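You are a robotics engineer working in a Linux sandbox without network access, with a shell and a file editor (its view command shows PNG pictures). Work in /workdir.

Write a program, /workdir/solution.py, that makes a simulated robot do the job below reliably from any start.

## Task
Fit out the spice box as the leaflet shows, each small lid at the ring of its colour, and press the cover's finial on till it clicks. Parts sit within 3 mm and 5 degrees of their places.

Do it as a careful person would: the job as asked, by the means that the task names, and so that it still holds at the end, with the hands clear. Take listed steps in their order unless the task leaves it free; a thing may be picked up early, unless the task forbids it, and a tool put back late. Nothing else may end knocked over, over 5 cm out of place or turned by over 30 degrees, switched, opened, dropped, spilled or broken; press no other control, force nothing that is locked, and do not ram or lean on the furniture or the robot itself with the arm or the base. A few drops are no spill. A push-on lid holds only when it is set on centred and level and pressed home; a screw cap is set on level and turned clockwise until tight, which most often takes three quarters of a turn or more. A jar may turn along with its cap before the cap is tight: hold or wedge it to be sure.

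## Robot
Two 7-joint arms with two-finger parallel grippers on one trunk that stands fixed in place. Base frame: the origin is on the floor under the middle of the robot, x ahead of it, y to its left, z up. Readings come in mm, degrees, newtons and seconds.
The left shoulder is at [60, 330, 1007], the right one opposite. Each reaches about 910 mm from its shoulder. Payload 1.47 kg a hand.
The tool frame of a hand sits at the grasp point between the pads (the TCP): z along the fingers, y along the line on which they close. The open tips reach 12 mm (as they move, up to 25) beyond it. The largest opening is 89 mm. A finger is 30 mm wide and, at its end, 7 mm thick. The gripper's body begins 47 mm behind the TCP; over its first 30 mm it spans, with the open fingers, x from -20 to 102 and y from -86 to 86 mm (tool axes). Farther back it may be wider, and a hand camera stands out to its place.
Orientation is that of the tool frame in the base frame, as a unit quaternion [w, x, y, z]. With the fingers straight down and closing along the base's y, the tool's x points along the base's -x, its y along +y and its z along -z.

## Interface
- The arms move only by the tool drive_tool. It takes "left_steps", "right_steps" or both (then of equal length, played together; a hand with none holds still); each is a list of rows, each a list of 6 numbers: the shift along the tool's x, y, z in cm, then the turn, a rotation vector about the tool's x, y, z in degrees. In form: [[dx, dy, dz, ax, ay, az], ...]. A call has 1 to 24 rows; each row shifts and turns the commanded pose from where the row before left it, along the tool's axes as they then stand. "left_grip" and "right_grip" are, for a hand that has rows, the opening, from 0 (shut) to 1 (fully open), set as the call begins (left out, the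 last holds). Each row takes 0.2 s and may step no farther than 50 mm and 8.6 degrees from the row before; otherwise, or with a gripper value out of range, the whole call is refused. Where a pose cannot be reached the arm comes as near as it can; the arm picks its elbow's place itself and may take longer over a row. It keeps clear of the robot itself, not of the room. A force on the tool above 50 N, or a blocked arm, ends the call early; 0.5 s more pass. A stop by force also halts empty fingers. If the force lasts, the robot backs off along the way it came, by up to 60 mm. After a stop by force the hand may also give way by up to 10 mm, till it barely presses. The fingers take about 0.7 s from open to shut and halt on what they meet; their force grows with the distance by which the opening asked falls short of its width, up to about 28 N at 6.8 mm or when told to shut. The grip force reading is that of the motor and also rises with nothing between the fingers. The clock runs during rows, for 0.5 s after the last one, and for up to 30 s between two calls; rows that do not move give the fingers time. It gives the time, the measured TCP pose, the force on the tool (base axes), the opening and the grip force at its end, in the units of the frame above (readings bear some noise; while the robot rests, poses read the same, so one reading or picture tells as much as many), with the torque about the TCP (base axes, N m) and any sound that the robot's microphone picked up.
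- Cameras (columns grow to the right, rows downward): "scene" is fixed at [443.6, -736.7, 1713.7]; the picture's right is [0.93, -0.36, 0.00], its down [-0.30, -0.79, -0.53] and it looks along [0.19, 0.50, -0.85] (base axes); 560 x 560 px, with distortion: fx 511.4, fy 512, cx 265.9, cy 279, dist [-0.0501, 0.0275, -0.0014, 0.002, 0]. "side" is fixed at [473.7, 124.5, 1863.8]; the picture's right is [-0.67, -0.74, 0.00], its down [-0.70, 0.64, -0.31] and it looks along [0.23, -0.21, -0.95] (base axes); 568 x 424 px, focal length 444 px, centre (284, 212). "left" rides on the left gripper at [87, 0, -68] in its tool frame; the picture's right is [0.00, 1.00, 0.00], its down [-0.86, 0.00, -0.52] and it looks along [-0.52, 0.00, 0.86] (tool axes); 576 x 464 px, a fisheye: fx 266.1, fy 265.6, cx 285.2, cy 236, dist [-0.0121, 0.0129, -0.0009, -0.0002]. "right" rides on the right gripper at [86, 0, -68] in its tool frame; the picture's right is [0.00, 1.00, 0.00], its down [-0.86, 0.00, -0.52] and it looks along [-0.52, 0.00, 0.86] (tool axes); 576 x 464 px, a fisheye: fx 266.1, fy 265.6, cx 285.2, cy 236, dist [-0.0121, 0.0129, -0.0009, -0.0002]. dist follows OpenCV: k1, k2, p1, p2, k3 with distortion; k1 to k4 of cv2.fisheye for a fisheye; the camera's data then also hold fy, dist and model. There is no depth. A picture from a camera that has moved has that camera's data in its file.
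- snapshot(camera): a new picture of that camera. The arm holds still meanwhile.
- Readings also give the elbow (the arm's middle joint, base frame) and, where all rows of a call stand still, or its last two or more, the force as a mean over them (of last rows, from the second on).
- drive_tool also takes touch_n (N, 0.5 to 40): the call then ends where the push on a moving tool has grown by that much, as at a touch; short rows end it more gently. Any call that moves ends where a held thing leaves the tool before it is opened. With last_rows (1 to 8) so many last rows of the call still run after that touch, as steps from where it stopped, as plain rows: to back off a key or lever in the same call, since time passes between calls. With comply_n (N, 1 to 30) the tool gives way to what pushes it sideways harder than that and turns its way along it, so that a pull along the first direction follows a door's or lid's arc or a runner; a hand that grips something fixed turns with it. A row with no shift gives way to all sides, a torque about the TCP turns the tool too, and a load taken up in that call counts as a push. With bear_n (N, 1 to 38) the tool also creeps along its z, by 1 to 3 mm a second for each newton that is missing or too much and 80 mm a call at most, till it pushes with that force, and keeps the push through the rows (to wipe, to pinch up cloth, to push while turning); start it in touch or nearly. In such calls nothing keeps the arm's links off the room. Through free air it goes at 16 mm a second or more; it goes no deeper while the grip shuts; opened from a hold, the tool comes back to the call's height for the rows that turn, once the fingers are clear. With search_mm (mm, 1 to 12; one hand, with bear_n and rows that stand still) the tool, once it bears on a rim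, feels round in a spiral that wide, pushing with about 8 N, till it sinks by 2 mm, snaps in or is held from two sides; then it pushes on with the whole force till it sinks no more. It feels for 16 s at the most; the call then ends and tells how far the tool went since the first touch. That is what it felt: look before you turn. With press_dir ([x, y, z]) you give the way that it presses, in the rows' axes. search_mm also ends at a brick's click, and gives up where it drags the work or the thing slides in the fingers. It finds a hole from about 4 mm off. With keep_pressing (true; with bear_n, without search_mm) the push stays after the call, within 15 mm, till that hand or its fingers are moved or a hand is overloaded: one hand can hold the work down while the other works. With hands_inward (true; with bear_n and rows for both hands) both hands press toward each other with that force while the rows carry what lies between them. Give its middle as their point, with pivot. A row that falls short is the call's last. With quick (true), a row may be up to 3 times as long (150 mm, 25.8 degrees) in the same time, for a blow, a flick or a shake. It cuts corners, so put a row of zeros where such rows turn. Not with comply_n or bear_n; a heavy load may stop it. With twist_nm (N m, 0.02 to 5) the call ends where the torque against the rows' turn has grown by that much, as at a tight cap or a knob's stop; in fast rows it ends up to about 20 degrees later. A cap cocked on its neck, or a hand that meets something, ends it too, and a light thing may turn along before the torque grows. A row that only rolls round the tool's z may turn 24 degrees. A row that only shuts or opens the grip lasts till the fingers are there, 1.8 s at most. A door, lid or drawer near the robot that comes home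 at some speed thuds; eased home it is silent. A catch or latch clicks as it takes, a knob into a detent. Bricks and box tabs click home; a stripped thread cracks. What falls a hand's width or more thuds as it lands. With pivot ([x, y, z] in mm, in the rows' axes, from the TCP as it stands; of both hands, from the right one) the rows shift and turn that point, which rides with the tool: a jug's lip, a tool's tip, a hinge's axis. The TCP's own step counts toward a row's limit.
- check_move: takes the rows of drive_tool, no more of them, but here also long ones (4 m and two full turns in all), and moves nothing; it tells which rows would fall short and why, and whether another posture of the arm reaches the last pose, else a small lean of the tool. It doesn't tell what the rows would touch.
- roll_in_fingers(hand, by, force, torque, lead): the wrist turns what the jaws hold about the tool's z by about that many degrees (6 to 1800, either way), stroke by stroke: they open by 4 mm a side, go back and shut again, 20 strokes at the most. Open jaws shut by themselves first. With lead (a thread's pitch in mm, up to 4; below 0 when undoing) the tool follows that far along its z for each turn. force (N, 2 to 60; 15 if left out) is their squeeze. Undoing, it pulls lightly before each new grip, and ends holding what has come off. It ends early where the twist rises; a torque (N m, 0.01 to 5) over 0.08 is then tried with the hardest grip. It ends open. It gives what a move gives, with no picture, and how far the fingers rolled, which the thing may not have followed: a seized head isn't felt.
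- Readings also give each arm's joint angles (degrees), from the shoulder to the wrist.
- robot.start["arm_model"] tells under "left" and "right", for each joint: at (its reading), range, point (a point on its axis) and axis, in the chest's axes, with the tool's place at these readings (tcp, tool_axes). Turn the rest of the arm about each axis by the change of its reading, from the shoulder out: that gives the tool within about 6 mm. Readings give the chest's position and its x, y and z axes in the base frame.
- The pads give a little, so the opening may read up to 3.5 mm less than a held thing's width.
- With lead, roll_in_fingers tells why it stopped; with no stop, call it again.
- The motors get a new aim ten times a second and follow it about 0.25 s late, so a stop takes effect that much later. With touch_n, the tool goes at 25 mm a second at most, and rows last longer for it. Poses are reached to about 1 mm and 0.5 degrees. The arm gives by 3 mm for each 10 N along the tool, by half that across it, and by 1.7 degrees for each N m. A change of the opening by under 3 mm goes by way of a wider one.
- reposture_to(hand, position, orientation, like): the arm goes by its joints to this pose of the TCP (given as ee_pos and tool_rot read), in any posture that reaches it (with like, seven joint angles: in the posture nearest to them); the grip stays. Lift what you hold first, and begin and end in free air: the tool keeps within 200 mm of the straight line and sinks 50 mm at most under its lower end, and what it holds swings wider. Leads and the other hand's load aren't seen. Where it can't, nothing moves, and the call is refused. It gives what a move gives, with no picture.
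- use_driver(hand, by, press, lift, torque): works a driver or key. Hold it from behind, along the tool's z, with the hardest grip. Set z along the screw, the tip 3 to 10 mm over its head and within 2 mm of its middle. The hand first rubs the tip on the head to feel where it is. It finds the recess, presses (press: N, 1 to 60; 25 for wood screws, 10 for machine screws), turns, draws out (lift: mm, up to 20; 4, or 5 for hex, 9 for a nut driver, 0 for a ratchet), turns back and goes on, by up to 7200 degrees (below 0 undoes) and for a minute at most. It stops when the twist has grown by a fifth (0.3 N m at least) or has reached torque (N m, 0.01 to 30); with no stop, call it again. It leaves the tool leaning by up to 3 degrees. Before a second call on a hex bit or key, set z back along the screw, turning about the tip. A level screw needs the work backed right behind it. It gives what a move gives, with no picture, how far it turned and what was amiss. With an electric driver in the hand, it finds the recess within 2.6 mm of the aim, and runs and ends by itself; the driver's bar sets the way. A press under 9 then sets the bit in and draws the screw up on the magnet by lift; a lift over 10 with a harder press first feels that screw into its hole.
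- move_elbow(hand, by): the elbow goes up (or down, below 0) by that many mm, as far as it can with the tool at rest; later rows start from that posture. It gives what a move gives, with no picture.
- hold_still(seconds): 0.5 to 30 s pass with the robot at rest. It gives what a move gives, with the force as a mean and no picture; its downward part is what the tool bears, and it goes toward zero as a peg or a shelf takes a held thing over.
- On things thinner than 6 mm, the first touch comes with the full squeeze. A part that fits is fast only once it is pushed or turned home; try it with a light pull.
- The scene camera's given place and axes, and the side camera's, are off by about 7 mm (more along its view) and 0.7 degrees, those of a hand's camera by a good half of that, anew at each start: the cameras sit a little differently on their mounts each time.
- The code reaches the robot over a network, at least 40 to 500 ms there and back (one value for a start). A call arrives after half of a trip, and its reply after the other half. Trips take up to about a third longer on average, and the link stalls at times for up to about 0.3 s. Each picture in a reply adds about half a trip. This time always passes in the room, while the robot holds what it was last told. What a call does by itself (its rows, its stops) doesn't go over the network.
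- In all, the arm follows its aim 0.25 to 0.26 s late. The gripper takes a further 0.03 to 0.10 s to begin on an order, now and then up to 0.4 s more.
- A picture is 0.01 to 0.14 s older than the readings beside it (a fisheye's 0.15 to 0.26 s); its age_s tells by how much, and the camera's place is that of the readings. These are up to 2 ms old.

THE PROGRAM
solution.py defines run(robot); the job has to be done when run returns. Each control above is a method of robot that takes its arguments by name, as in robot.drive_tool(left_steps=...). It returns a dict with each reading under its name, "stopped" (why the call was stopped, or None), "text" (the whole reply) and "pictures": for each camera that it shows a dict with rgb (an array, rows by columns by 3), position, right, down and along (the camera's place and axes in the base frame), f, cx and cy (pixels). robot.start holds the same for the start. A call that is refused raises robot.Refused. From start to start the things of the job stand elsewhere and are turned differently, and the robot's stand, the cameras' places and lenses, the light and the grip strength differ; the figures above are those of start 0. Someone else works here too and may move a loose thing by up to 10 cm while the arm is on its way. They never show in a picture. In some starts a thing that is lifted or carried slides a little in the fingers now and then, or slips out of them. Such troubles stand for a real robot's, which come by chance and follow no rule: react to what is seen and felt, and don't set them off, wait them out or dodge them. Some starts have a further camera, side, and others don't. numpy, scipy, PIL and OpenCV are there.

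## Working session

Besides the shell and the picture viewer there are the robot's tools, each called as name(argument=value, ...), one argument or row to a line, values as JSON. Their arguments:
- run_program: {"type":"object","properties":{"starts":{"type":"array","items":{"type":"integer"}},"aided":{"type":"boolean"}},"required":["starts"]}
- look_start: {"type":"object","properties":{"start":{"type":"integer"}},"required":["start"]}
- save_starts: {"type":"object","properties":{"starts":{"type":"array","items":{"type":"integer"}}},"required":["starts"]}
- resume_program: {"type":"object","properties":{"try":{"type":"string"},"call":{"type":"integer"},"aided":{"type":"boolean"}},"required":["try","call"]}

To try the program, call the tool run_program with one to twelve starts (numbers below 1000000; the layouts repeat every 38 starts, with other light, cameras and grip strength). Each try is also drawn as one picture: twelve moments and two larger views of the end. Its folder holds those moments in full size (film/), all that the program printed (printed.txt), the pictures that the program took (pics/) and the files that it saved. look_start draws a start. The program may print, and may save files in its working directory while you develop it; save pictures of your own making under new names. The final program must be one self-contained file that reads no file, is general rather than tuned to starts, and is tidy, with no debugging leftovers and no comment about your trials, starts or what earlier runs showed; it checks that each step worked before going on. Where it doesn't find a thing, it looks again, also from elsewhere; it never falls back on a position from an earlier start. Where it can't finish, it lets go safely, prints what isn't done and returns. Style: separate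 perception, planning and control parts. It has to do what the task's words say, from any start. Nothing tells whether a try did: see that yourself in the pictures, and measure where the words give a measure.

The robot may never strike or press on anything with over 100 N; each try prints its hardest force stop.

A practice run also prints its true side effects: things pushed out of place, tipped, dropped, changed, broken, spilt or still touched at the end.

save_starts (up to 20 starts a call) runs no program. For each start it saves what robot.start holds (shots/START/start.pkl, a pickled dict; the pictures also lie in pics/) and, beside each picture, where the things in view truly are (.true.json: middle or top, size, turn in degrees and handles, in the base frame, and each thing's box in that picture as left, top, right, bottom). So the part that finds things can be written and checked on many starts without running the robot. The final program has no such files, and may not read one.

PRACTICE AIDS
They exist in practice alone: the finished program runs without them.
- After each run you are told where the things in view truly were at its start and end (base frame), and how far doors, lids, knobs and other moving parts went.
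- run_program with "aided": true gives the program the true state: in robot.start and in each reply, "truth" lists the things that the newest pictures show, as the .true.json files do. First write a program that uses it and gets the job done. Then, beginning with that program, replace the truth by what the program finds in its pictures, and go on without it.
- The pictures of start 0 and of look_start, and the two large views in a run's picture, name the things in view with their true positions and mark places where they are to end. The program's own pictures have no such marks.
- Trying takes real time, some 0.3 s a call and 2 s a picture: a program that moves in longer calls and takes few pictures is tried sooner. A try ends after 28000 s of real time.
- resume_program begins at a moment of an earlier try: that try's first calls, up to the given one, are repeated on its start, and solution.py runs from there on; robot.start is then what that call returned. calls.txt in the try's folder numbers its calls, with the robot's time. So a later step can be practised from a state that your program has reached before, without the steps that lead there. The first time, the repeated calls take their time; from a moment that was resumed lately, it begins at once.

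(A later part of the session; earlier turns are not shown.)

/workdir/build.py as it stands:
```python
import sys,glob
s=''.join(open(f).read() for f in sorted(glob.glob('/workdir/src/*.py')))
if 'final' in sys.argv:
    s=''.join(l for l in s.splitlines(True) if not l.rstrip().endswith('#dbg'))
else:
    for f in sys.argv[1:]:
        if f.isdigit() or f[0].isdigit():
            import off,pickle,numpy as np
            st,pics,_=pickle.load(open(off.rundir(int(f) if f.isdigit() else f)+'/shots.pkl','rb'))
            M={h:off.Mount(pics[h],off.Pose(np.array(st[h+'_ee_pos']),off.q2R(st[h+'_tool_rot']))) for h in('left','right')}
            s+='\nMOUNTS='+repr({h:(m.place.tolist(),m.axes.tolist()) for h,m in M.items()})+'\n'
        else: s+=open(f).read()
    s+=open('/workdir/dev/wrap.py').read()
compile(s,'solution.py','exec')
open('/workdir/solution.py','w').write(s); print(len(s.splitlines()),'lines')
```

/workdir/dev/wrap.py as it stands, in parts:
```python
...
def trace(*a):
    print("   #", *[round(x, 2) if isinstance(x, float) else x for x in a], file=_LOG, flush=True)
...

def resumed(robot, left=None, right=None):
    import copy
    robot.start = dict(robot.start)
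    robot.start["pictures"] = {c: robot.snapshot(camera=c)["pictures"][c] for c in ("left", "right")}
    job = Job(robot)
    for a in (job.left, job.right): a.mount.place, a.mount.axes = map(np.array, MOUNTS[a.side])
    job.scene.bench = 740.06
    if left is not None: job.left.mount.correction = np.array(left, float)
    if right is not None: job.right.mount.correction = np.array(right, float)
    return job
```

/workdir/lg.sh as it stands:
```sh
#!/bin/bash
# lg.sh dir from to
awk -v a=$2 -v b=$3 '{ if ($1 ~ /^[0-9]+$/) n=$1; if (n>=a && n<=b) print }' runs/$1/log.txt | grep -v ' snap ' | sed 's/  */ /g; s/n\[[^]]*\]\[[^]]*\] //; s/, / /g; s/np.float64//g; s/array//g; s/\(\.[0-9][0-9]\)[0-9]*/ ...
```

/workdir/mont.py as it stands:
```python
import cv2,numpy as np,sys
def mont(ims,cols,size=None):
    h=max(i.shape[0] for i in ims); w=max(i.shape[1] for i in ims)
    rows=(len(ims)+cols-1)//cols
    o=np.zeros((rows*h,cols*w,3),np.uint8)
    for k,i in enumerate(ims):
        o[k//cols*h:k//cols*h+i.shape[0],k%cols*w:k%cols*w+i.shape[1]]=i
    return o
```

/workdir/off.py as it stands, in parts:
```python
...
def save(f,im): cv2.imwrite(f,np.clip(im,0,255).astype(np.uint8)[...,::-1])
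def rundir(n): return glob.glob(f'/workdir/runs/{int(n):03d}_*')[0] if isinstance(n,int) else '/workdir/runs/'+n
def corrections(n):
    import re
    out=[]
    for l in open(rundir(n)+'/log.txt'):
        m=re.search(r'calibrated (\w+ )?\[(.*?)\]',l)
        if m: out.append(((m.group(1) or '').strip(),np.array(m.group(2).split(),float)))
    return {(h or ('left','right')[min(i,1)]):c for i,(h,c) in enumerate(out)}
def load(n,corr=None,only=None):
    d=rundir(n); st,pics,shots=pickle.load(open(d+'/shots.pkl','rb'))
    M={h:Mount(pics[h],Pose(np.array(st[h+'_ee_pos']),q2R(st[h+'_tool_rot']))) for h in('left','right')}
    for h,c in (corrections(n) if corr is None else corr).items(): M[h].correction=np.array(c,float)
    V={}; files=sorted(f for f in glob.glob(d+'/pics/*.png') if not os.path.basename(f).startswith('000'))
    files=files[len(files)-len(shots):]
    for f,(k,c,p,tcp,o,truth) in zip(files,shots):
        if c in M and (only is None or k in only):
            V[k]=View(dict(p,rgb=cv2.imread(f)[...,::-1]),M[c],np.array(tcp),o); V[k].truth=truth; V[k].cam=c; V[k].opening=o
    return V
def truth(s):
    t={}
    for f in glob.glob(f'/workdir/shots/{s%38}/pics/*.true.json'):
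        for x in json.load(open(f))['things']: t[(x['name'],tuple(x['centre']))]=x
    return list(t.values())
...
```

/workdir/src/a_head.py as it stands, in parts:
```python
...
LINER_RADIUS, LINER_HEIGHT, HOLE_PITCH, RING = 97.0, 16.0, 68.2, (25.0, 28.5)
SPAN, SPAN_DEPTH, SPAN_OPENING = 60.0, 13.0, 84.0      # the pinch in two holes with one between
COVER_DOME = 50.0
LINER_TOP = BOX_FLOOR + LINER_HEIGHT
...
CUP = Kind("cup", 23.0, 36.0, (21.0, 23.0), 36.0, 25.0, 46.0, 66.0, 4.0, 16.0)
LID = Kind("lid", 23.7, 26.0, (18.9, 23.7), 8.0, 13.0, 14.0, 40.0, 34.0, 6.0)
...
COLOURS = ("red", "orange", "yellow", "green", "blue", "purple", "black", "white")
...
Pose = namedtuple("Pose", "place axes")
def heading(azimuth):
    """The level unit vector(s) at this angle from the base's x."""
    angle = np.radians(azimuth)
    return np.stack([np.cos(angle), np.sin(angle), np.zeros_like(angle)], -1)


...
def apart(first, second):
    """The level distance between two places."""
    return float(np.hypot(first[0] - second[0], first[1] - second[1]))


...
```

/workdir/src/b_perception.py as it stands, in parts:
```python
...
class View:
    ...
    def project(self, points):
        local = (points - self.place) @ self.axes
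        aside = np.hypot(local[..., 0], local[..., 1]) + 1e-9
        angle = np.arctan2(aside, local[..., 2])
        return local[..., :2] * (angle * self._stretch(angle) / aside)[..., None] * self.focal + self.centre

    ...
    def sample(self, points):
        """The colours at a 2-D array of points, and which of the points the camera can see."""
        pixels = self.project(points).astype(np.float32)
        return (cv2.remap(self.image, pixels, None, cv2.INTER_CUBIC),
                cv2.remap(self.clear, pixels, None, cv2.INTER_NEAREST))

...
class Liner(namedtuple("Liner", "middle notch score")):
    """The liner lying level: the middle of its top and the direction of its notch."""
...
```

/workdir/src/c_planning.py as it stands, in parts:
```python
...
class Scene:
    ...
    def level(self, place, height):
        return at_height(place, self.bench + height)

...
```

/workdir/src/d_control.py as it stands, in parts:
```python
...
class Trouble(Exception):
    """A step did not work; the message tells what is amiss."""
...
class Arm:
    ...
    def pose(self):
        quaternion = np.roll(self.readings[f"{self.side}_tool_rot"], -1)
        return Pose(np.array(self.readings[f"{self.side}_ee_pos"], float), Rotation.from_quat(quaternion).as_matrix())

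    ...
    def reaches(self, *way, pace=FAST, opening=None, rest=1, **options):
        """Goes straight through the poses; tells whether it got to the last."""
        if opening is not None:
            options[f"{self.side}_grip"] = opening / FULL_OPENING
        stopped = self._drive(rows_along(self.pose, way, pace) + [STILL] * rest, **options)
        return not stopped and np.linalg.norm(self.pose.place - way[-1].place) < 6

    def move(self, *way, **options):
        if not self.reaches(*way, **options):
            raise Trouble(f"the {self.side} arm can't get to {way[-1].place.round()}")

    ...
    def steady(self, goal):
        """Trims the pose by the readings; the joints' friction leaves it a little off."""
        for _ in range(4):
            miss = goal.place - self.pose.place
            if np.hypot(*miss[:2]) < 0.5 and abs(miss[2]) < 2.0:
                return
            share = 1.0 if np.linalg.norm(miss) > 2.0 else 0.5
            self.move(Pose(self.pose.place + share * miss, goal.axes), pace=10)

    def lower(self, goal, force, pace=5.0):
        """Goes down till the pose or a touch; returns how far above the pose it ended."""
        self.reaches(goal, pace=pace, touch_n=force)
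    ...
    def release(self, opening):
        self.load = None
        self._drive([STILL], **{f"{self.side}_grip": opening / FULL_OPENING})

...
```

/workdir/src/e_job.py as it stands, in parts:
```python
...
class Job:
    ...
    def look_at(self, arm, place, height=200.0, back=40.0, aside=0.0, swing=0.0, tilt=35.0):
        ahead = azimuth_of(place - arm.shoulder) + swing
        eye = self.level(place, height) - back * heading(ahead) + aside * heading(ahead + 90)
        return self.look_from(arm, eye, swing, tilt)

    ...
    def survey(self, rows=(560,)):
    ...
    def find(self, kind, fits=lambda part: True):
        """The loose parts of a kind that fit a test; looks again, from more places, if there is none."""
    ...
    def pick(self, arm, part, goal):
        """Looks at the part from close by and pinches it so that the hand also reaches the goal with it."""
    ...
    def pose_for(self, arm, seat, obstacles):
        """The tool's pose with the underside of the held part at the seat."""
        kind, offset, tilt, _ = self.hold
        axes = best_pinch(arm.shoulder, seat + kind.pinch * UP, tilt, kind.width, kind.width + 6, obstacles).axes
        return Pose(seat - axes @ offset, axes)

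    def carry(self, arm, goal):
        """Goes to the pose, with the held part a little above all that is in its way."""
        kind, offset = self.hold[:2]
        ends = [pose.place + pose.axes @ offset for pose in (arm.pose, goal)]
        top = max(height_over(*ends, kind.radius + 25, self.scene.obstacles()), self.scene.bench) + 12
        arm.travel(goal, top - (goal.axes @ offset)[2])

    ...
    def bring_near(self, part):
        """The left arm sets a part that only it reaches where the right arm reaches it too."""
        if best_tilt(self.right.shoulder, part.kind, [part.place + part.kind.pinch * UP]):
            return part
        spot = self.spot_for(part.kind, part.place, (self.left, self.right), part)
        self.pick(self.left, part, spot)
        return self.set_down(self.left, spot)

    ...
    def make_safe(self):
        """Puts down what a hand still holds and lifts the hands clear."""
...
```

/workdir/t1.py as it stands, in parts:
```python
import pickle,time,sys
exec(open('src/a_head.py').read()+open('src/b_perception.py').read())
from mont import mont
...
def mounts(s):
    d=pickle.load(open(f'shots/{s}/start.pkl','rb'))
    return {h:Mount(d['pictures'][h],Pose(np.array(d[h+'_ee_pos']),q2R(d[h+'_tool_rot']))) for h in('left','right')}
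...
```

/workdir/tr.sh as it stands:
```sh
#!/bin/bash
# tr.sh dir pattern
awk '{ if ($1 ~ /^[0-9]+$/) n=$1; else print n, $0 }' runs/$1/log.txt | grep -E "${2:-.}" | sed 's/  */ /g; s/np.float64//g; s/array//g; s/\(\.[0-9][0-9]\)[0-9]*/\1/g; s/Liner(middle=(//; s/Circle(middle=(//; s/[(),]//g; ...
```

View /workdir/v/a.png

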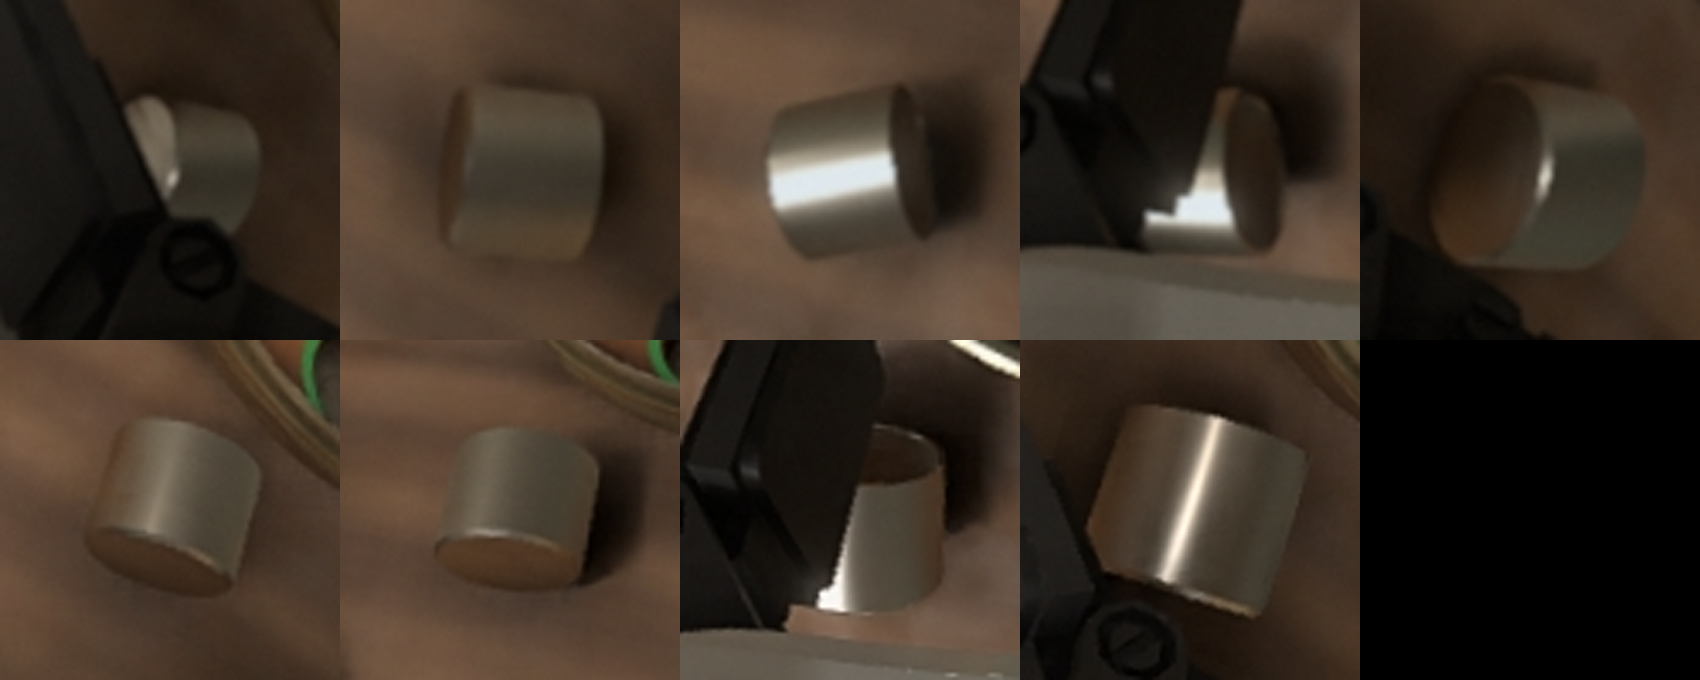

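```bash
cd /workdir && python3 - <<'EOF'
s=open('src/d_control.py').read()
s=s.replace("way[-1].place) < 6","way[-1].place) < 10")
s=s.replace('''            self.move(Pose(self.pose.place + share * miss, goal.axes), pace=10)
''','''            self.move(Pose(self.pose.place + share * miss, goal.axes), pace=10)
        if apart(goal.place, self.pose.place) > 2.5:
            raise Trouble(f"the {self.side} arm falls short of {goal.place.round()}")
''')
open('src/d_control.py','w').write(s)
s=open('src/a_head.py').read()
s=s.replace("60.0, 13.0, 84.0","60.0, 12.0, 84.0")
open('src/a_head.py','w').write(s)
s=open('build.py').read()
s=s.replace("""            s+='\\nMOUNTS='""","""            import re
            log=open(off.rundir(int(f) if f.isdigit() else f)+'/log.txt').read()
            m=re.findall(r'calibrated right .*?array\\(\\[(.*?)\\]\\), notch=np.float64\\((.*?)\\)',log)[-1]
            s+='\\nCORR='+repr({h:c.tolist() for h,c in off.corrections(f).items()})+'\\nLINER0=([%s],%s)'%m
            s+='\\nMOUNTS='""")
open('build.py','w').write(s)
s=open('dev/wrap.py').read()
s=s[:s.index("def resumed")]+'''def resumed(robot, fitted=None, covered=False):
    robot.start = dict(robot.start)
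    robot.start["pictures"] = {c: robot.snapshot(camera=c)["pictures"][c] for c in ("left", "right")}
    job = Job(robot); sc = job.scene
    for a in (job.left, job.right): a.mount.place, a.mount.axes = map(np.array, MOUNTS[a.side]); a.mount.correction = np.array(CORR[a.side])
    sc.liner = Liner(np.array(LINER0[0]), LINER0[1], 1.0); sc.bench = sc.liner.middle[2] - LINER_TOP; sc.box = sc.level(sc.liner.middle, 30)
    if fitted: sc.fitted = [{"-": None, "c": CUP, "l": LID}[c] for c in fitted]
    sc.covered = covered
    print("   # calibrated left", job.left.mount.correction, file=_LOG); print("   # calibrated right", job.right.mount.correction, sc.liner, file=_LOG)
    _pickle.dump(MOUNTS, open("mounts.pkl", "wb"))
    return job
'''
open('dev/wrap.py','w').write(s)
s=open('off.py').read()
s=s.replace("    for h,c in (corr","    if os.path.exists(d+'/mounts.pkl'):\n        for h,(p,a) in pickle.load(open(d+'/mounts.pkl','rb')).items(): M[h].place,M[h].axes=np.array(p),np.array(a)\n    for h,c in (corr")
open('off.py','w').write(s)
EOF
./tr.sh 019_start1 "fit |calib" | cut -c1-60 | tr '\n' ';'; grep -c . runs/019_start1/calls.txt; head -3 runs/019_start1/calls.txt; ./lg.sh 019_start1 104 112 100
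```

```text
18 calibrated left [-1.72 -1.47 0.49 0.22 0.24 0.27] [845.02;57 calibrated right [-0.54 2.02 -6.15 -0.06 0.17 0.1] [768.9;81 fit cup 0 15.28 [768.35 -149.16 760.57] notch=1.07 score=;94 fit cup 6 41.16 [768.64 -150.2  760.57] notch=1.63 score=;106 fit cup 1 8.89 [768.38 -149.21 760.57] notch=1.25 score=;121 fit cup 5 8.96 [768.08 -149.76 760.57] notch=1.49 score=;139 fit cup 7 14.28 [768.32 -149.91 760.57] notch=1.56 score;153 fit cup 2 19.26 [767.68 -148.08 760.57] notch=1.63 score;187 fit cup 4 10.76 [768.4  -149.37 760.57] notch=1.20 score;203 fit cup 3 15.64 [768.09 -148.95 760.57] notch=1.22 score;216 fit lid 0 15.4 [768.15 -149.34 760.57] notch=1.26 score=;232 fit lid 6 11.18 [768.51 -149.69 760.57] notch=1.01 score;249 fit lid 1 18.91 [768.42 -149.29 760.57] notch=1.29 score;263 fit lid 5 9.0 [768.59 -149.32 760.57] notch=1.00 score=0;279 fit lid 7 14.34 [768.84 -149.2  760.57] notch=1.24 score;293 fit lid 2 19.33 [768.84 -149.19 760.57] notch=1.22 score;308 fit lid 4 10.73 [768.9  -149.27 760.57] notch=1.14 score;322 fit lid 3 15.63 [768.98 -149.37 760.57] notch=1.14 score;363
1 2.8 s drive_tool
2 6.8 s reposture_to
3 9.8 s drive_tool
104 187.0 r 1 {'grip': 0.0} [668.1 77.9 793.3] F [-0.2 -1.1 -0.2] o 45.5 27.2 [ 30 48 2 95 -18 0 16]
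105 190.2 r 13 [725.9 -91.1 846.6] F [-0.8 -0.1 -0.3] o 45.5 27.5 [ 30 38 -12 102 -14 4 27] 
 # fit cup 1 8.89 Liner(middle=([ 768.38 -149.21 760.57]) notch=(1.25) score=0.70) target 0.83 [ 0.1
107 192.8 r 7 [780.8 -85.0 816.2] F [-0.2 -0.4 -0.3] o 45.5 27.4 [ 25 50 -9 86 -12 8 24] 
108 193.9 r 2 [779.7 -82.2 818.1] F [0.2 0.4 0.6] o 45.5 28.2 [ 26 50 -9 86 -12 8 24] 
109 194.9 r 2 [780.6 -82.7 818.0] F [-0.1 0.1 0.4] o 45.5 27.9 [ 26 50 -9 86 -12 8 24] 
110 195.9 r 2 [780.1 -83.6 816.8] F [-0.6 0.6 -0.1] o 45.5 27.8 [ 26 50 -9 86 -12 7 24] 
111 197.5 r 5 {'touch_n': 5} [779.8 -83.3 801.5] F [1.1 -0.3 -0.2] o 45.5 27.8 [ 26 52 -9 86 -11 6 2
 # gap 0.2 [-0.38 -0.03 0.2 ]
112 198.5 r 1 {'grip': 0.6} [779.7 -83.1 801.5] F [-0.4 -0.5 0.7] o 53.5 0.0 [ 26 52 -9 86 -11 6 25]
```

```bash
cd /workdir && cat > dev/x6.py <<'EOF'

def inspect_views(job):
    for back, aside in ((10, 0), (60, -80), (60, 80), (120, 0)):
        job.look_at(job.right, job.scene.box, 210, back, aside)
def run(robot):
    job = resumed(robot, STATE); arm = job.right; sc = job.scene
    job.make_safe(); job.survey()
    inspect_views(job)
    for k, (r, az) in enumerate(POINTS):
        part = min(job.find(KIND), key=lambda p: apart(p.place, sc.box))
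        spot = job.level(sc.box + r * heading(az), HEIGHT)
        job.pick(arm, job.bring_near(part), spot)
        job.carry(arm, job.pose_for(arm, spot, []))
        trace("drop", spot, part.mismatch is not None and COLOURS[part.mismatch.argmin()])
        arm.release(KIND.opening)
        inspect_views(job)
EOF
cat dev/x6.py > dev/x6a.py; echo 'STATE="c-----c-"; KIND=CUP; HEIGHT=52; POINTS=((45,10),(85,100),(80,-120),(110,150),(60,185))' >> dev/x6a.py; python3 build.py 019_start1 dev/x6a.py; ./lg.sh 019_start1 98 102 60;  ./lg.sh 019_start1 207 212 60
```

```text
1301 lines
98 178.8 r 7 {'grip': 0.6} [794.0 -209.6 866.0] F [0.5 -0.6 
 # cup? 6 1.0 0.77
100 182.4 r 11 {'grip': 0.74} [634.9 58.1 826.8] F [0.1 -0.3
 # pick cup Circle(middle=([669.44 79.72 776.57]) score=0.86
102 183.6 r 2 [666.9 78.4 811.9] F [0.3 0.3 -0.6] o 65.7 0.1
207 354.5 r 1 {'grip': 0.6} [696.3 -151.8 801.5] F [0.9 0.0 
208 356.3 r 6 {'grip': 0.6} [653.3 -162.9 864.8] F [0.3 -0.3
 # cup? 3 0.85 0.39
210 359.8 r 12 {'grip': 0.45} [534.9 -455.1 823.2] F [-0.4 0
 # pick lid Circle(middle=([ 577.02 -465.74 748.57]) score=0
212 361.1 r 2 [573.1 -462.8 801.9] F [0.9 -0.2 -0.2] o 39.7 
```

resume_program(
  try="019_start1",
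  call=99,
  aided=true,
)

```text
start 1: the program ran to its end; ended at 330 s after 101 calls; force stops 0; side effects: none; picture: runs/020_start1/film.png
truly, at the start (base frame, mm): spice box middle [770.0, -150.0, 755.0], turned -90.0 degrees; wooden liner middle [845.0, 168.0, 748.0], turned -77.0 degrees; spice cup middle [600.0, 281.0, 758.0], turned -93.0 degrees; white cup lid middle [658.0, -382.0, 753.0], turned -87.0 degrees; spice cup middle [590.0, 199.0, 758.0], turned -107.0 degrees; red cup lid middle [577.0, -466.0, 753.0], turned -78.0 degrees; spice cup middle [595.0, 91.0, 758.0], turned -78.0 degrees; orange cup lid middle [702.0, -580.0, 753.0], turned -74.0 degrees; spice cup middle [587.0, -54.0, 758.0], turned -115.0 degrees; yellow cup lid middle [571.0, -325.0, 753.0], turned -87.0 degrees; spice cup middle [688.0, 294.0, 758.0], turned -89.0 degrees; green cup lid middle [650.0, -469.0, 753.0], turned -91.0 degrees; spice cup middle [683.0, 182.0, 758.0], turned -100.0 degrees; blue cup lid middle [626.0, -572.0, 753.0], turned -91.0 degrees; spice cup middle [670.0, 80.0, 758.0], turned -94.0 degrees; purple cup lid middle [589.0, -395.0, 753.0], turned -88.0 degrees
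truly, at the end (base frame, mm): spice box middle [770.0, -150.0, 755.0], turned -90.0 degrees; wooden liner middle [769.0, -151.0, 752.0], turned -89.0 degrees; spice cup middle [600.0, 281.0, 758.0], turned -93.0 degrees; white cup lid middle [658.0, -382.0, 753.0], turned -87.0 degrees; spice cup middle [698.0, -151.0, 771.0], turned -129.0 degrees; red cup lid middle [577.0, -466.0, 753.0], turned -78.0 degrees; spice cup middle [728.0, -204.0, 772.0], turned -122.0 degrees; orange cup lid middle [702.0, -580.0, 753.0], turned -74.0 degrees; spice cup middle [804.0, -152.0, 788.0], turned -132.0 degrees; yellow cup lid middle [571.0, -325.0, 753.0], turned -87.0 degrees; spice cup middle [688.0, 294.0, 758.0], turned -89.0 degrees; green cup lid middle [650.0, -469.0, 753.0], turned -91.0 degrees; spice cup middle [640.0, -70.0, 763.0], turned -124.0 degrees; blue cup lid middle [626.0, -572.0, 753.0], turned -91.0 degrees; spice cup middle [757.0, -73.0, 783.0], turned -104.0 degrees; purple cup lid middle [589.0, -395.0, 753.0], turned -88.0 degrees
real 390 cpu 9 clock 330.1 calls 101
```

```bash
cd /workdir && cat dev/x6.py > dev/x6b.py; echo 'STATE="cccccccc"; KIND=LID; HEIGHT=68; POINTS=((45,10),(85,100),(80,-120),(112,150),(60,185),(30,120),(95,-60),(105,-160))' >> dev/x6b.py; python3 build.py 019_start1 dev/x6b.py; ./tr.sh 020_start1 "drop|TROU|Err"
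```

```text
1301 lines
32 drop [813.4 -141.64 792.57] False
47 drop [754.32 -65.74 792.57] False
62 drop [729.08 -218.73 792.57] False
77 drop [673.82 -94.45 792.57] False
92 drop [709.31 -154.68 792.57] False
```

resume_program(
  try="019_start1",
  call=209,
  aided=true,
)

```text
start 1: the program ran to its end; ended at 589 s after 149 calls; force stops 0; side effects: none; picture: runs/021_start1/film.png
truly, at the start (base frame, mm): spice box middle [770.0, -150.0, 755.0], turned -90.0 degrees; wooden liner middle [845.0, 168.0, 748.0], turned -77.0 degrees; spice cup middle [600.0, 281.0, 758.0], turned -93.0 degrees; white cup lid middle [658.0, -382.0, 753.0], turned -87.0 degrees; spice cup middle [590.0, 199.0, 758.0], turned -107.0 degrees; red cup lid middle [577.0, -466.0, 753.0], turned -78.0 degrees; spice cup middle [595.0, 91.0, 758.0], turned -78.0 degrees; orange cup lid middle [702.0, -580.0, 753.0], turned -74.0 degrees; spice cup middle [587.0, -54.0, 758.0], turned -115.0 degrees; yellow cup lid middle [571.0, -325.0, 753.0], turned -87.0 degrees; spice cup middle [688.0, 294.0, 758.0], turned -89.0 degrees; green cup lid middle [650.0, -469.0, 753.0], turned -91.0 degrees; spice cup middle [683.0, 182.0, 758.0], turned -100.0 degrees; blue cup lid middle [626.0, -572.0, 753.0], turned -91.0 degrees; spice cup middle [670.0, 80.0, 758.0], turned -94.0 degrees; purple cup lid middle [589.0, -395.0, 753.0], turned -88.0 degrees
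truly, at the end (base frame, mm): spice box middle [769.0, -150.0, 755.0], turned -90.0 degrees; wooden liner middle [768.0, -150.0, 752.0], turned -89.0 degrees; spice cup middle [700.0, -150.0, 762.0], turned -127.0 degrees; white cup lid middle [783.0, -83.0, 757.0], turned -79.0 degrees; spice cup middle [725.0, -97.0, 762.0], turned -133.0 degrees; red cup lid middle [767.0, -134.0, 793.0], turned -61.0 degrees; spice cup middle [597.0, 89.0, 758.0], turned -79.0 degrees; orange cup lid middle [808.0, -221.0, 778.0], turned -55.0 degrees; spice cup middle [581.0, -41.0, 758.0], turned -115.0 degrees; yellow cup lid middle [722.0, -257.0, 764.0], turned -48.0 degrees; spice cup middle [727.0, -203.0, 762.0], turned -126.0 degrees; green cup lid middle [702.0, -150.0, 790.0], turned -67.0 degrees; spice cup middle [768.0, -150.0, 762.0], turned -127.0 degrees; blue cup lid middle [659.0, -189.0, 764.0], turned -61.0 degrees; spice cup middle [665.0, 88.0, 758.0], turned -94.0 degrees; purple cup lid middle [655.0, -80.0, 753.0], turned 174.0 degrees
real 403 cpu 11 clock 589.1 calls 149
```

```bash
cd /workdir && cat > t8.py <<'EOF'
from off import *
ims=[]
for run in ('020_start1','021_start1'):
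    V=load(run); ks=sorted(V)[-4:]
    for k in ks[:3]:
        v=V[k]; x,y=v.project(np.array([760,-150,775.])).astype(int); x=int(np.clip(x,185,391)); y=int(np.clip(y,185,279))
        ims.append(cv2.resize(v.image[y-185:y+185,x-185:x+185].astype(np.uint8),None,fx=1.5,fy=1.5,interpolation=cv2.INTER_CUBIC))
save('v/a.png',mont(ims,3)); print(V[ks[0]].truth[0][2])
EOF
python3 t8.py; ./tr.sh 021_start1 "drop|TROU|Err"
```

```text
{'name': 'spice cup', 'centre': [700.0, -150.0, 762.0], 'size': [46.0, 46.0, 36.0], 'yaw': -127.0, 'tilt': 0, 'foot_top_z': [744.0, 780.0]}
32 drop [812.6 -141.79 808.57] black
47 drop [753.53 -65.89 808.57] white
62 drop [728.29 -218.88 808.57] yellow
77 drop [671.29 -93.6 808.57] purple
92 drop [708.52 -154.83 808.57] green
107 drop [753.29 -123.62 808.57] red
122 drop [815.79 -231.87 808.57] orange
137 drop [669.62 -185.51 808.57] blue
```

View /workdir/v/a.png

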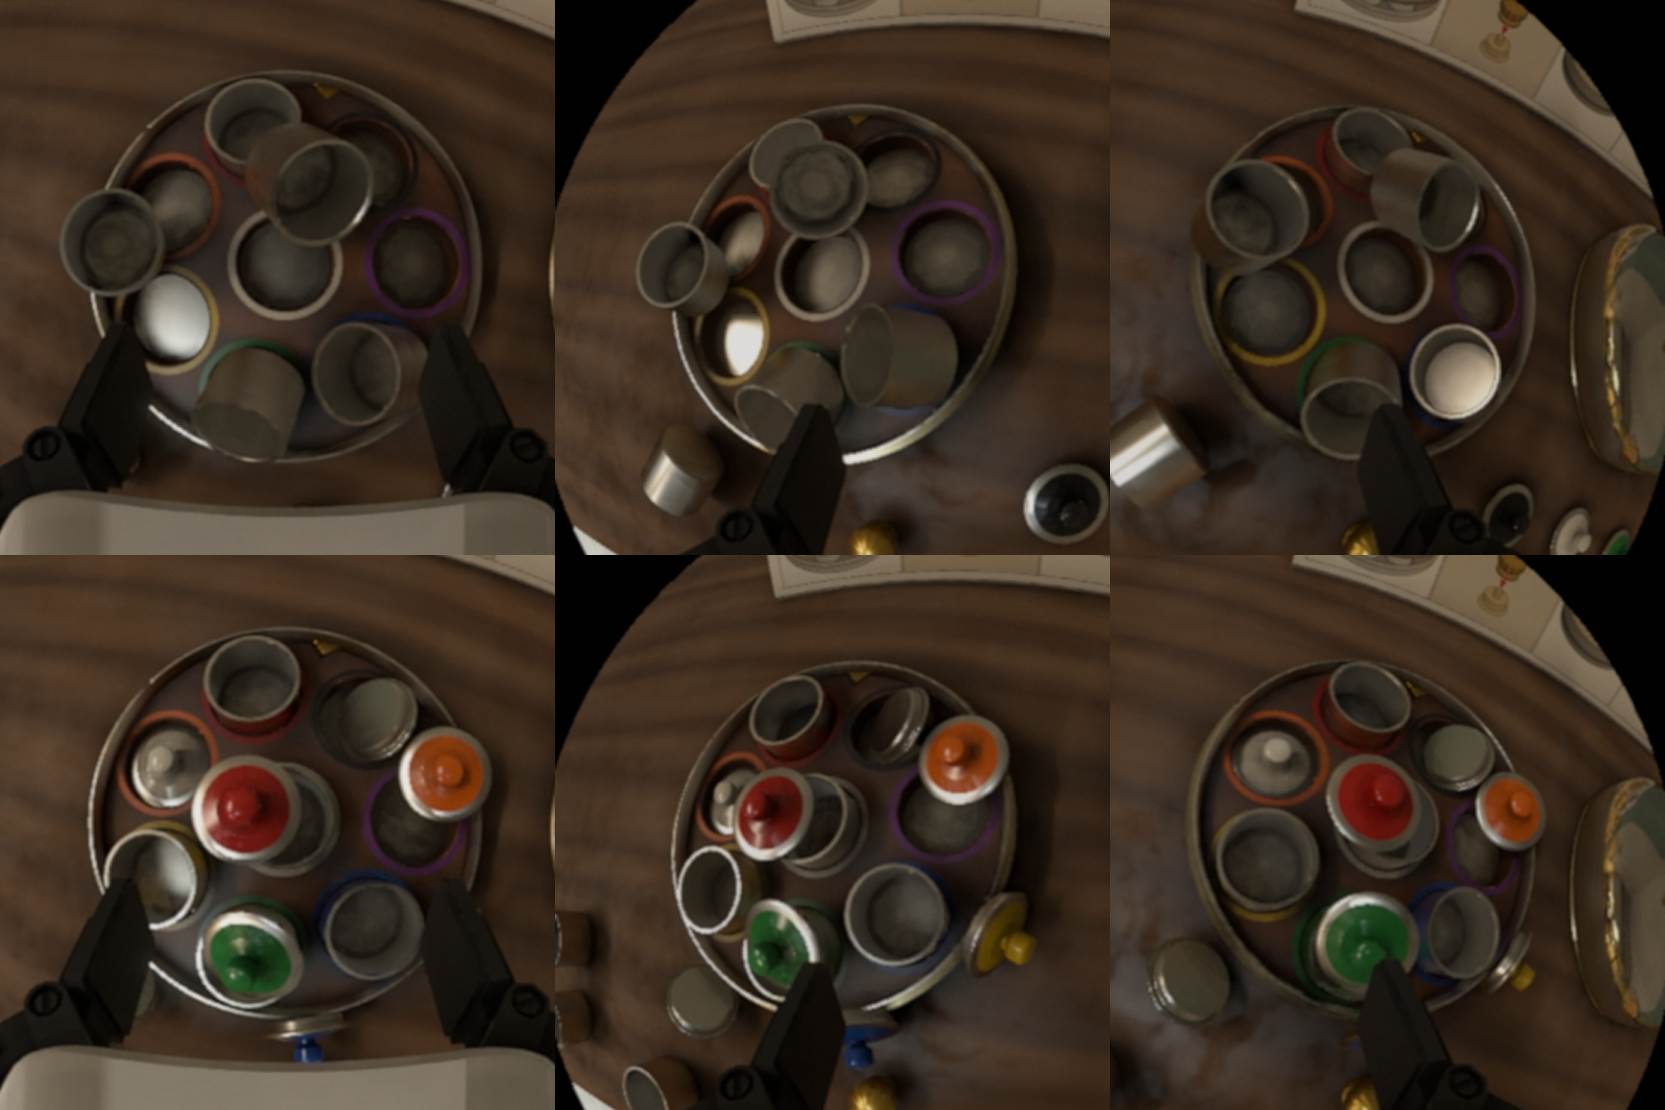

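```bash
cd /workdir && cat > t8.py <<'EOF'
from off import *
V=load('021_start1'); ks=sorted(V)[-4:]; ims=[]
T={t['name']:t for k in ks for t in V[k].truth[0]}
for n in T:
    if 'lid' in n: print(n,T[n]['centre'],T[n]['tilt'],T[n]['foot_top_z'],T[n]['size'])
for n,k in (('blue cup lid',0),('yellow cup lid',1),('yellow cup lid',3),('purple cup lid',3),('purple cup lid',2)):
    v=V[ks[k]]; c=np.array(T[n]['centre']); z=c-v.place; z/=np.linalg.norm(z); x=np.cross(z,[1,0,0]); x/=np.linalg.norm(x); y=np.cross(z,x)
    o=np.arange(-32,32,0.2); im=v.sample(c+o[None,:,None]*x+o[:,None,None]*y)[0]*1.6; im[::50,::5]=255; im[::5,::50]=255; ims.append(im.clip(0,255))
save('v/a.png',mont(ims,5))
V=load('020_start1'); ks=sorted(V)[-4:]
for t in V[ks[0]].truth[0]:
    if t['name']=='spice cup': print(t['centre'],t['tilt'])
EOF
python3 t8.py
```

```text
white cup lid [783.0, -83.0, 757.0] 0 [744.0, 769.0] [47.0, 47.0, 26.0]
red cup lid [767.0, -134.0, 793.0] 0 [780.0, 805.0] [47.0, 47.0, 26.0]
orange cup lid [808.0, -221.0, 778.0] 19 [757.0, 798.0] [47.0, 47.0, 26.0]
yellow cup lid [722.0, -257.0, 764.0] 65 [728.0, 799.0] [47.0, 47.0, 26.0]
green cup lid [702.0, -150.0, 790.0] 25 [765.0, 815.0] [47.0, 47.0, 26.0]
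blue cup lid [659.0, -189.0, 764.0] 65 [732.0, 795.0] [47.0, 47.0, 26.0]
purple cup lid [655.0, -80.0, 753.0] 136 [722.0, 784.0] [47.0, 47.0, 26.0]
[600.0, 281.0, 758.0] 0
[698.0, -151.0, 771.0] 36
[728.0, -204.0, 772.0] 42
[804.0, -152.0, 788.0] 41
[688.0, 294.0, 758.0] 0
[640.0, -70.0, 763.0] 90
[757.0, -73.0, 783.0] 16
```

View /workdir/v/a.png

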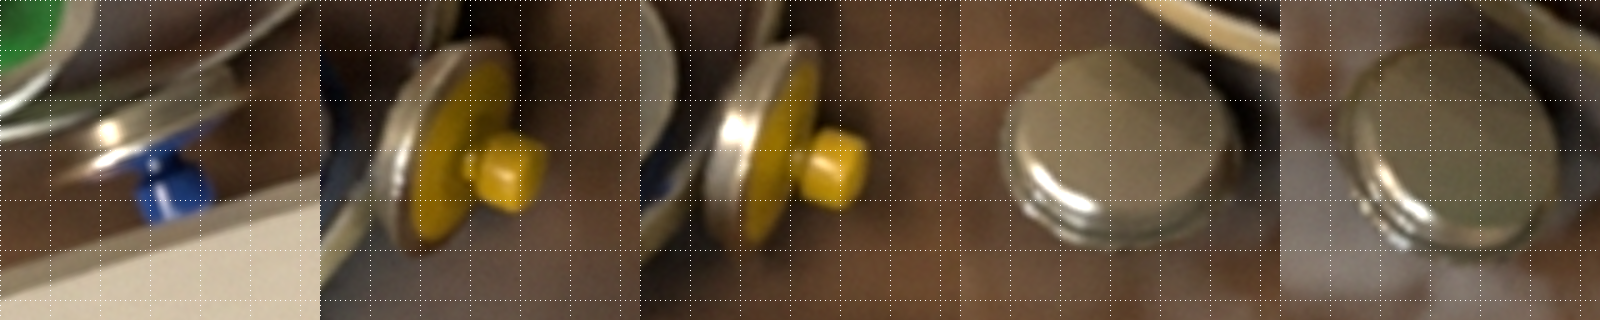

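```bash
cd /workdir && ls && wc -l src/*.py && cat src/a_head.py
```

```text
build.py
cal0.py
cal1.py
crop.py
dev
kin.py
lg.sh
m1.py
m2.py
m3.py
m4.py
m5.py
m6.py
mont.py
off.py
pics
runs
shots
solution.py
src
src_v1
start0
t1.py
t2.py
t3.py
t4.py
t5.py
t6.py
t7.py
t8.py
tr.sh
v
vis0.py
  136 src/a_head.py
  392 src/b_perception.py
  144 src/c_planning.py
  116 src/d_control.py
  431 src/e_job.py
 1219 total
"""Fit out the spice box: liner, eight cups, eight lids, cover, finial.

The box stands near the end of the arms' reach, so the hands lean outward and pinch with the
lower corner of their fingers. The hand's camera is then on top and looks down on what it holds.

Lengths are in mm, angles in degrees, forces in newtons; places are in the base frame.
"""
import copy
from collections import namedtuple
from dataclasses import dataclass

import cv2
import numpy as np
from scipy.ndimage import gaussian_filter1d, maximum_filter
from scipy.optimize import least_squares
from scipy.spatial.transform import Rotation

# ======================================================================================
# The parts and the robot
# ======================================================================================

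BENCH_HEIGHT = 740.0                                  # first guess; measured on the liner
BENCH_EDGE = 535.0                                    # its front edge's x
LINER_PLACES = [(820, 130), (700, 250), (720, 0), (760, -150)]    # where the liner is looked for
WORK_AREA = ((480.0, 1020.0), (-780.0, 480.0))        # x and y range that is searched

# Heights count from the underside of each part.
BOX_RADIUS, BOX_RIM, BOX_HEIGHT, BOX_FLOOR = 104.5, (98.3, 100.3), 30.0, 4.0
KEY_BASE, KEY_APEX, KEY_WIDTH, KEY_HEIGHT = 98.3, 91.0, 15.0, 20.0
LINER_RADIUS, LINER_HEIGHT, HOLE_PITCH, RING = 97.0, 16.0, 68.2, (25.0, 28.5)
SPAN, SPAN_DEPTH, SPAN_OPENING = 60.0, 12.0, 84.0      # the pinch in two holes with one between
COVER_DOME = 50.0
LINER_TOP = BOX_FLOOR + LINER_HEIGHT

# A round part: the circles that it is known by and their height; how high, how wide and from
# what opening it is pinched; the height of its underside once it is seated, and how far above
# that it begins to engage.
Kind = namedtuple("Kind", "name radius height mark mark_height pinch width opening seat lead")
CUP = Kind("cup", 23.0, 36.0, (21.0, 23.0), 36.0, 25.0, 46.0, 66.0, 4.0, 16.0)
LID = Kind("lid", 23.7, 26.0, (18.9, 23.7), 8.0, 13.0, 14.0, 40.0, 34.0, 6.0)
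COVER = Kind("cover", 105.0, 70.0, (12.0,), 62.5, 52.5, 24.0, 50.0, 22.0, 8.0)
FINIAL = Kind("finial", 12.3, 28.0, (12.3,), 22.0, 9.0, 26.0, 50.0, 84.5, 8.0)

# The rings, anticlockwise from the liner's notch as on the leaflet; the middle one is last.
COLOURS = ("red", "orange", "yellow", "green", "blue", "purple", "black", "white")
PAINT = {"red": (195, 45, 40), "orange": (235, 115, 35), "yellow": (240, 200, 45),
         "green": (55, 140, 65), "blue": (50, 85, 170), "purple": (130, 60, 155),
         "black": (45, 43, 42), "white": (230, 225, 212)}

LID_PAINT = (9.0, 16.5)                               # the radii between which a lid is painted

FULL_OPENING, FINGER_HALF_WIDTH = 89.0, 15.0
SHOULDERS = {"left": (60.0, 330.0, 0.0), "right": (60.0, -330.0, 0.0)}    # from the chest
ARM_LENGTH, WRIST_OFFSET, HAND_LENGTH = 649.0, 76.0, 247.0
UP = np.array([0.0, 0.0, 1.0])

Pose = namedtuple("Pose", "place axes")


def heading(azimuth):
    """The level unit vector(s) at this angle from the base's x."""
    angle = np.radians(azimuth)
    return np.stack([np.cos(angle), np.sin(angle), np.zeros_like(angle)], -1)


def azimuth_of(vector):
    return float(np.degrees(np.arctan2(vector[1], vector[0])))


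def wrapped(angle):
    return (angle + 180.0) % 360.0 - 180.0


def turned(rotation_vector):
    return Rotation.from_rotvec(rotation_vector, degrees=True).as_matrix()


def turn_between(first, second):
    """The rotation vector, in the first axes, that brings them onto the second."""
    return Rotation.from_matrix(first.T @ second).as_rotvec(degrees=True)


def at_height(place, height):
    return np.array([place[0], place[1], height], float)


def raised(pose, height):
    return Pose(pose.place + height * UP, pose.axes)


def backed(pose, way):
    """A hand's pose drawn back level, against the lean of its fingers."""
    return Pose(pose.place - way * heading(azimuth_of(pose.axes[:, 2])), pose.axes)


def composed(frame, pose):
    """A pose that is given in a frame, in the base frame."""
    return Pose(frame.place + frame.axes @ pose.place, frame.axes @ pose.axes)


def seen_from(frame, pose):
    """A pose in the base frame, in the given frame."""
    return Pose(frame.axes.T @ (pose.place - frame.place), frame.axes.T @ pose.axes)


def lean_of(pose):
    """The angle between a pose's z and the vertical."""
    return float(np.degrees(np.arccos(np.clip(pose.axes[2, 2], -1.0, 1.0))))


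def apart(first, second):
    """The level distance between two places."""
    return float(np.hypot(first[0] - second[0], first[1] - second[1]))


def hole_offsets(notch):
    """The holes' middles from the liner's middle, in the order of COLOURS."""
    return np.vstack([HOLE_PITCH * heading(notch + (np.arange(7) + 0.5) * 360 / 7), np.zeros(3)])


def tip_reach(opening):
    """How far the finger tips stand beyond the TCP; the linkage swings them out as it shuts."""
    return float(np.interp(opening, (0, 22, 49, 70, 89), (24.3, 25.3, 22.8, 18.5, 12.3)))


def hand_blocks(opening):
    """Fingers, knuckles, links and body as (x, y, z) ranges in the tool frame."""
    tip, gap, half = tip_reach(opening), opening / 2, FINGER_HALF_WIDTH
    side = (((-half, half), (gap, gap + 7), (tip - 15, tip)),
            ((-half, half), (gap, gap + 11.5), (tip - 48, tip - 15)),
            ((-half, half), (gap + 2, gap + 25), (tip - 66, tip - 42)),
            ((-half, half), (gap, min(gap + 62, 86)), (-60, tip - 58)))
    mirrored = tuple((x, (-y[1], -y[0]), z) for x, y, z in side)
    return side + mirrored + (((-20, 20), (-86, 86), (-77, -47)),)
```

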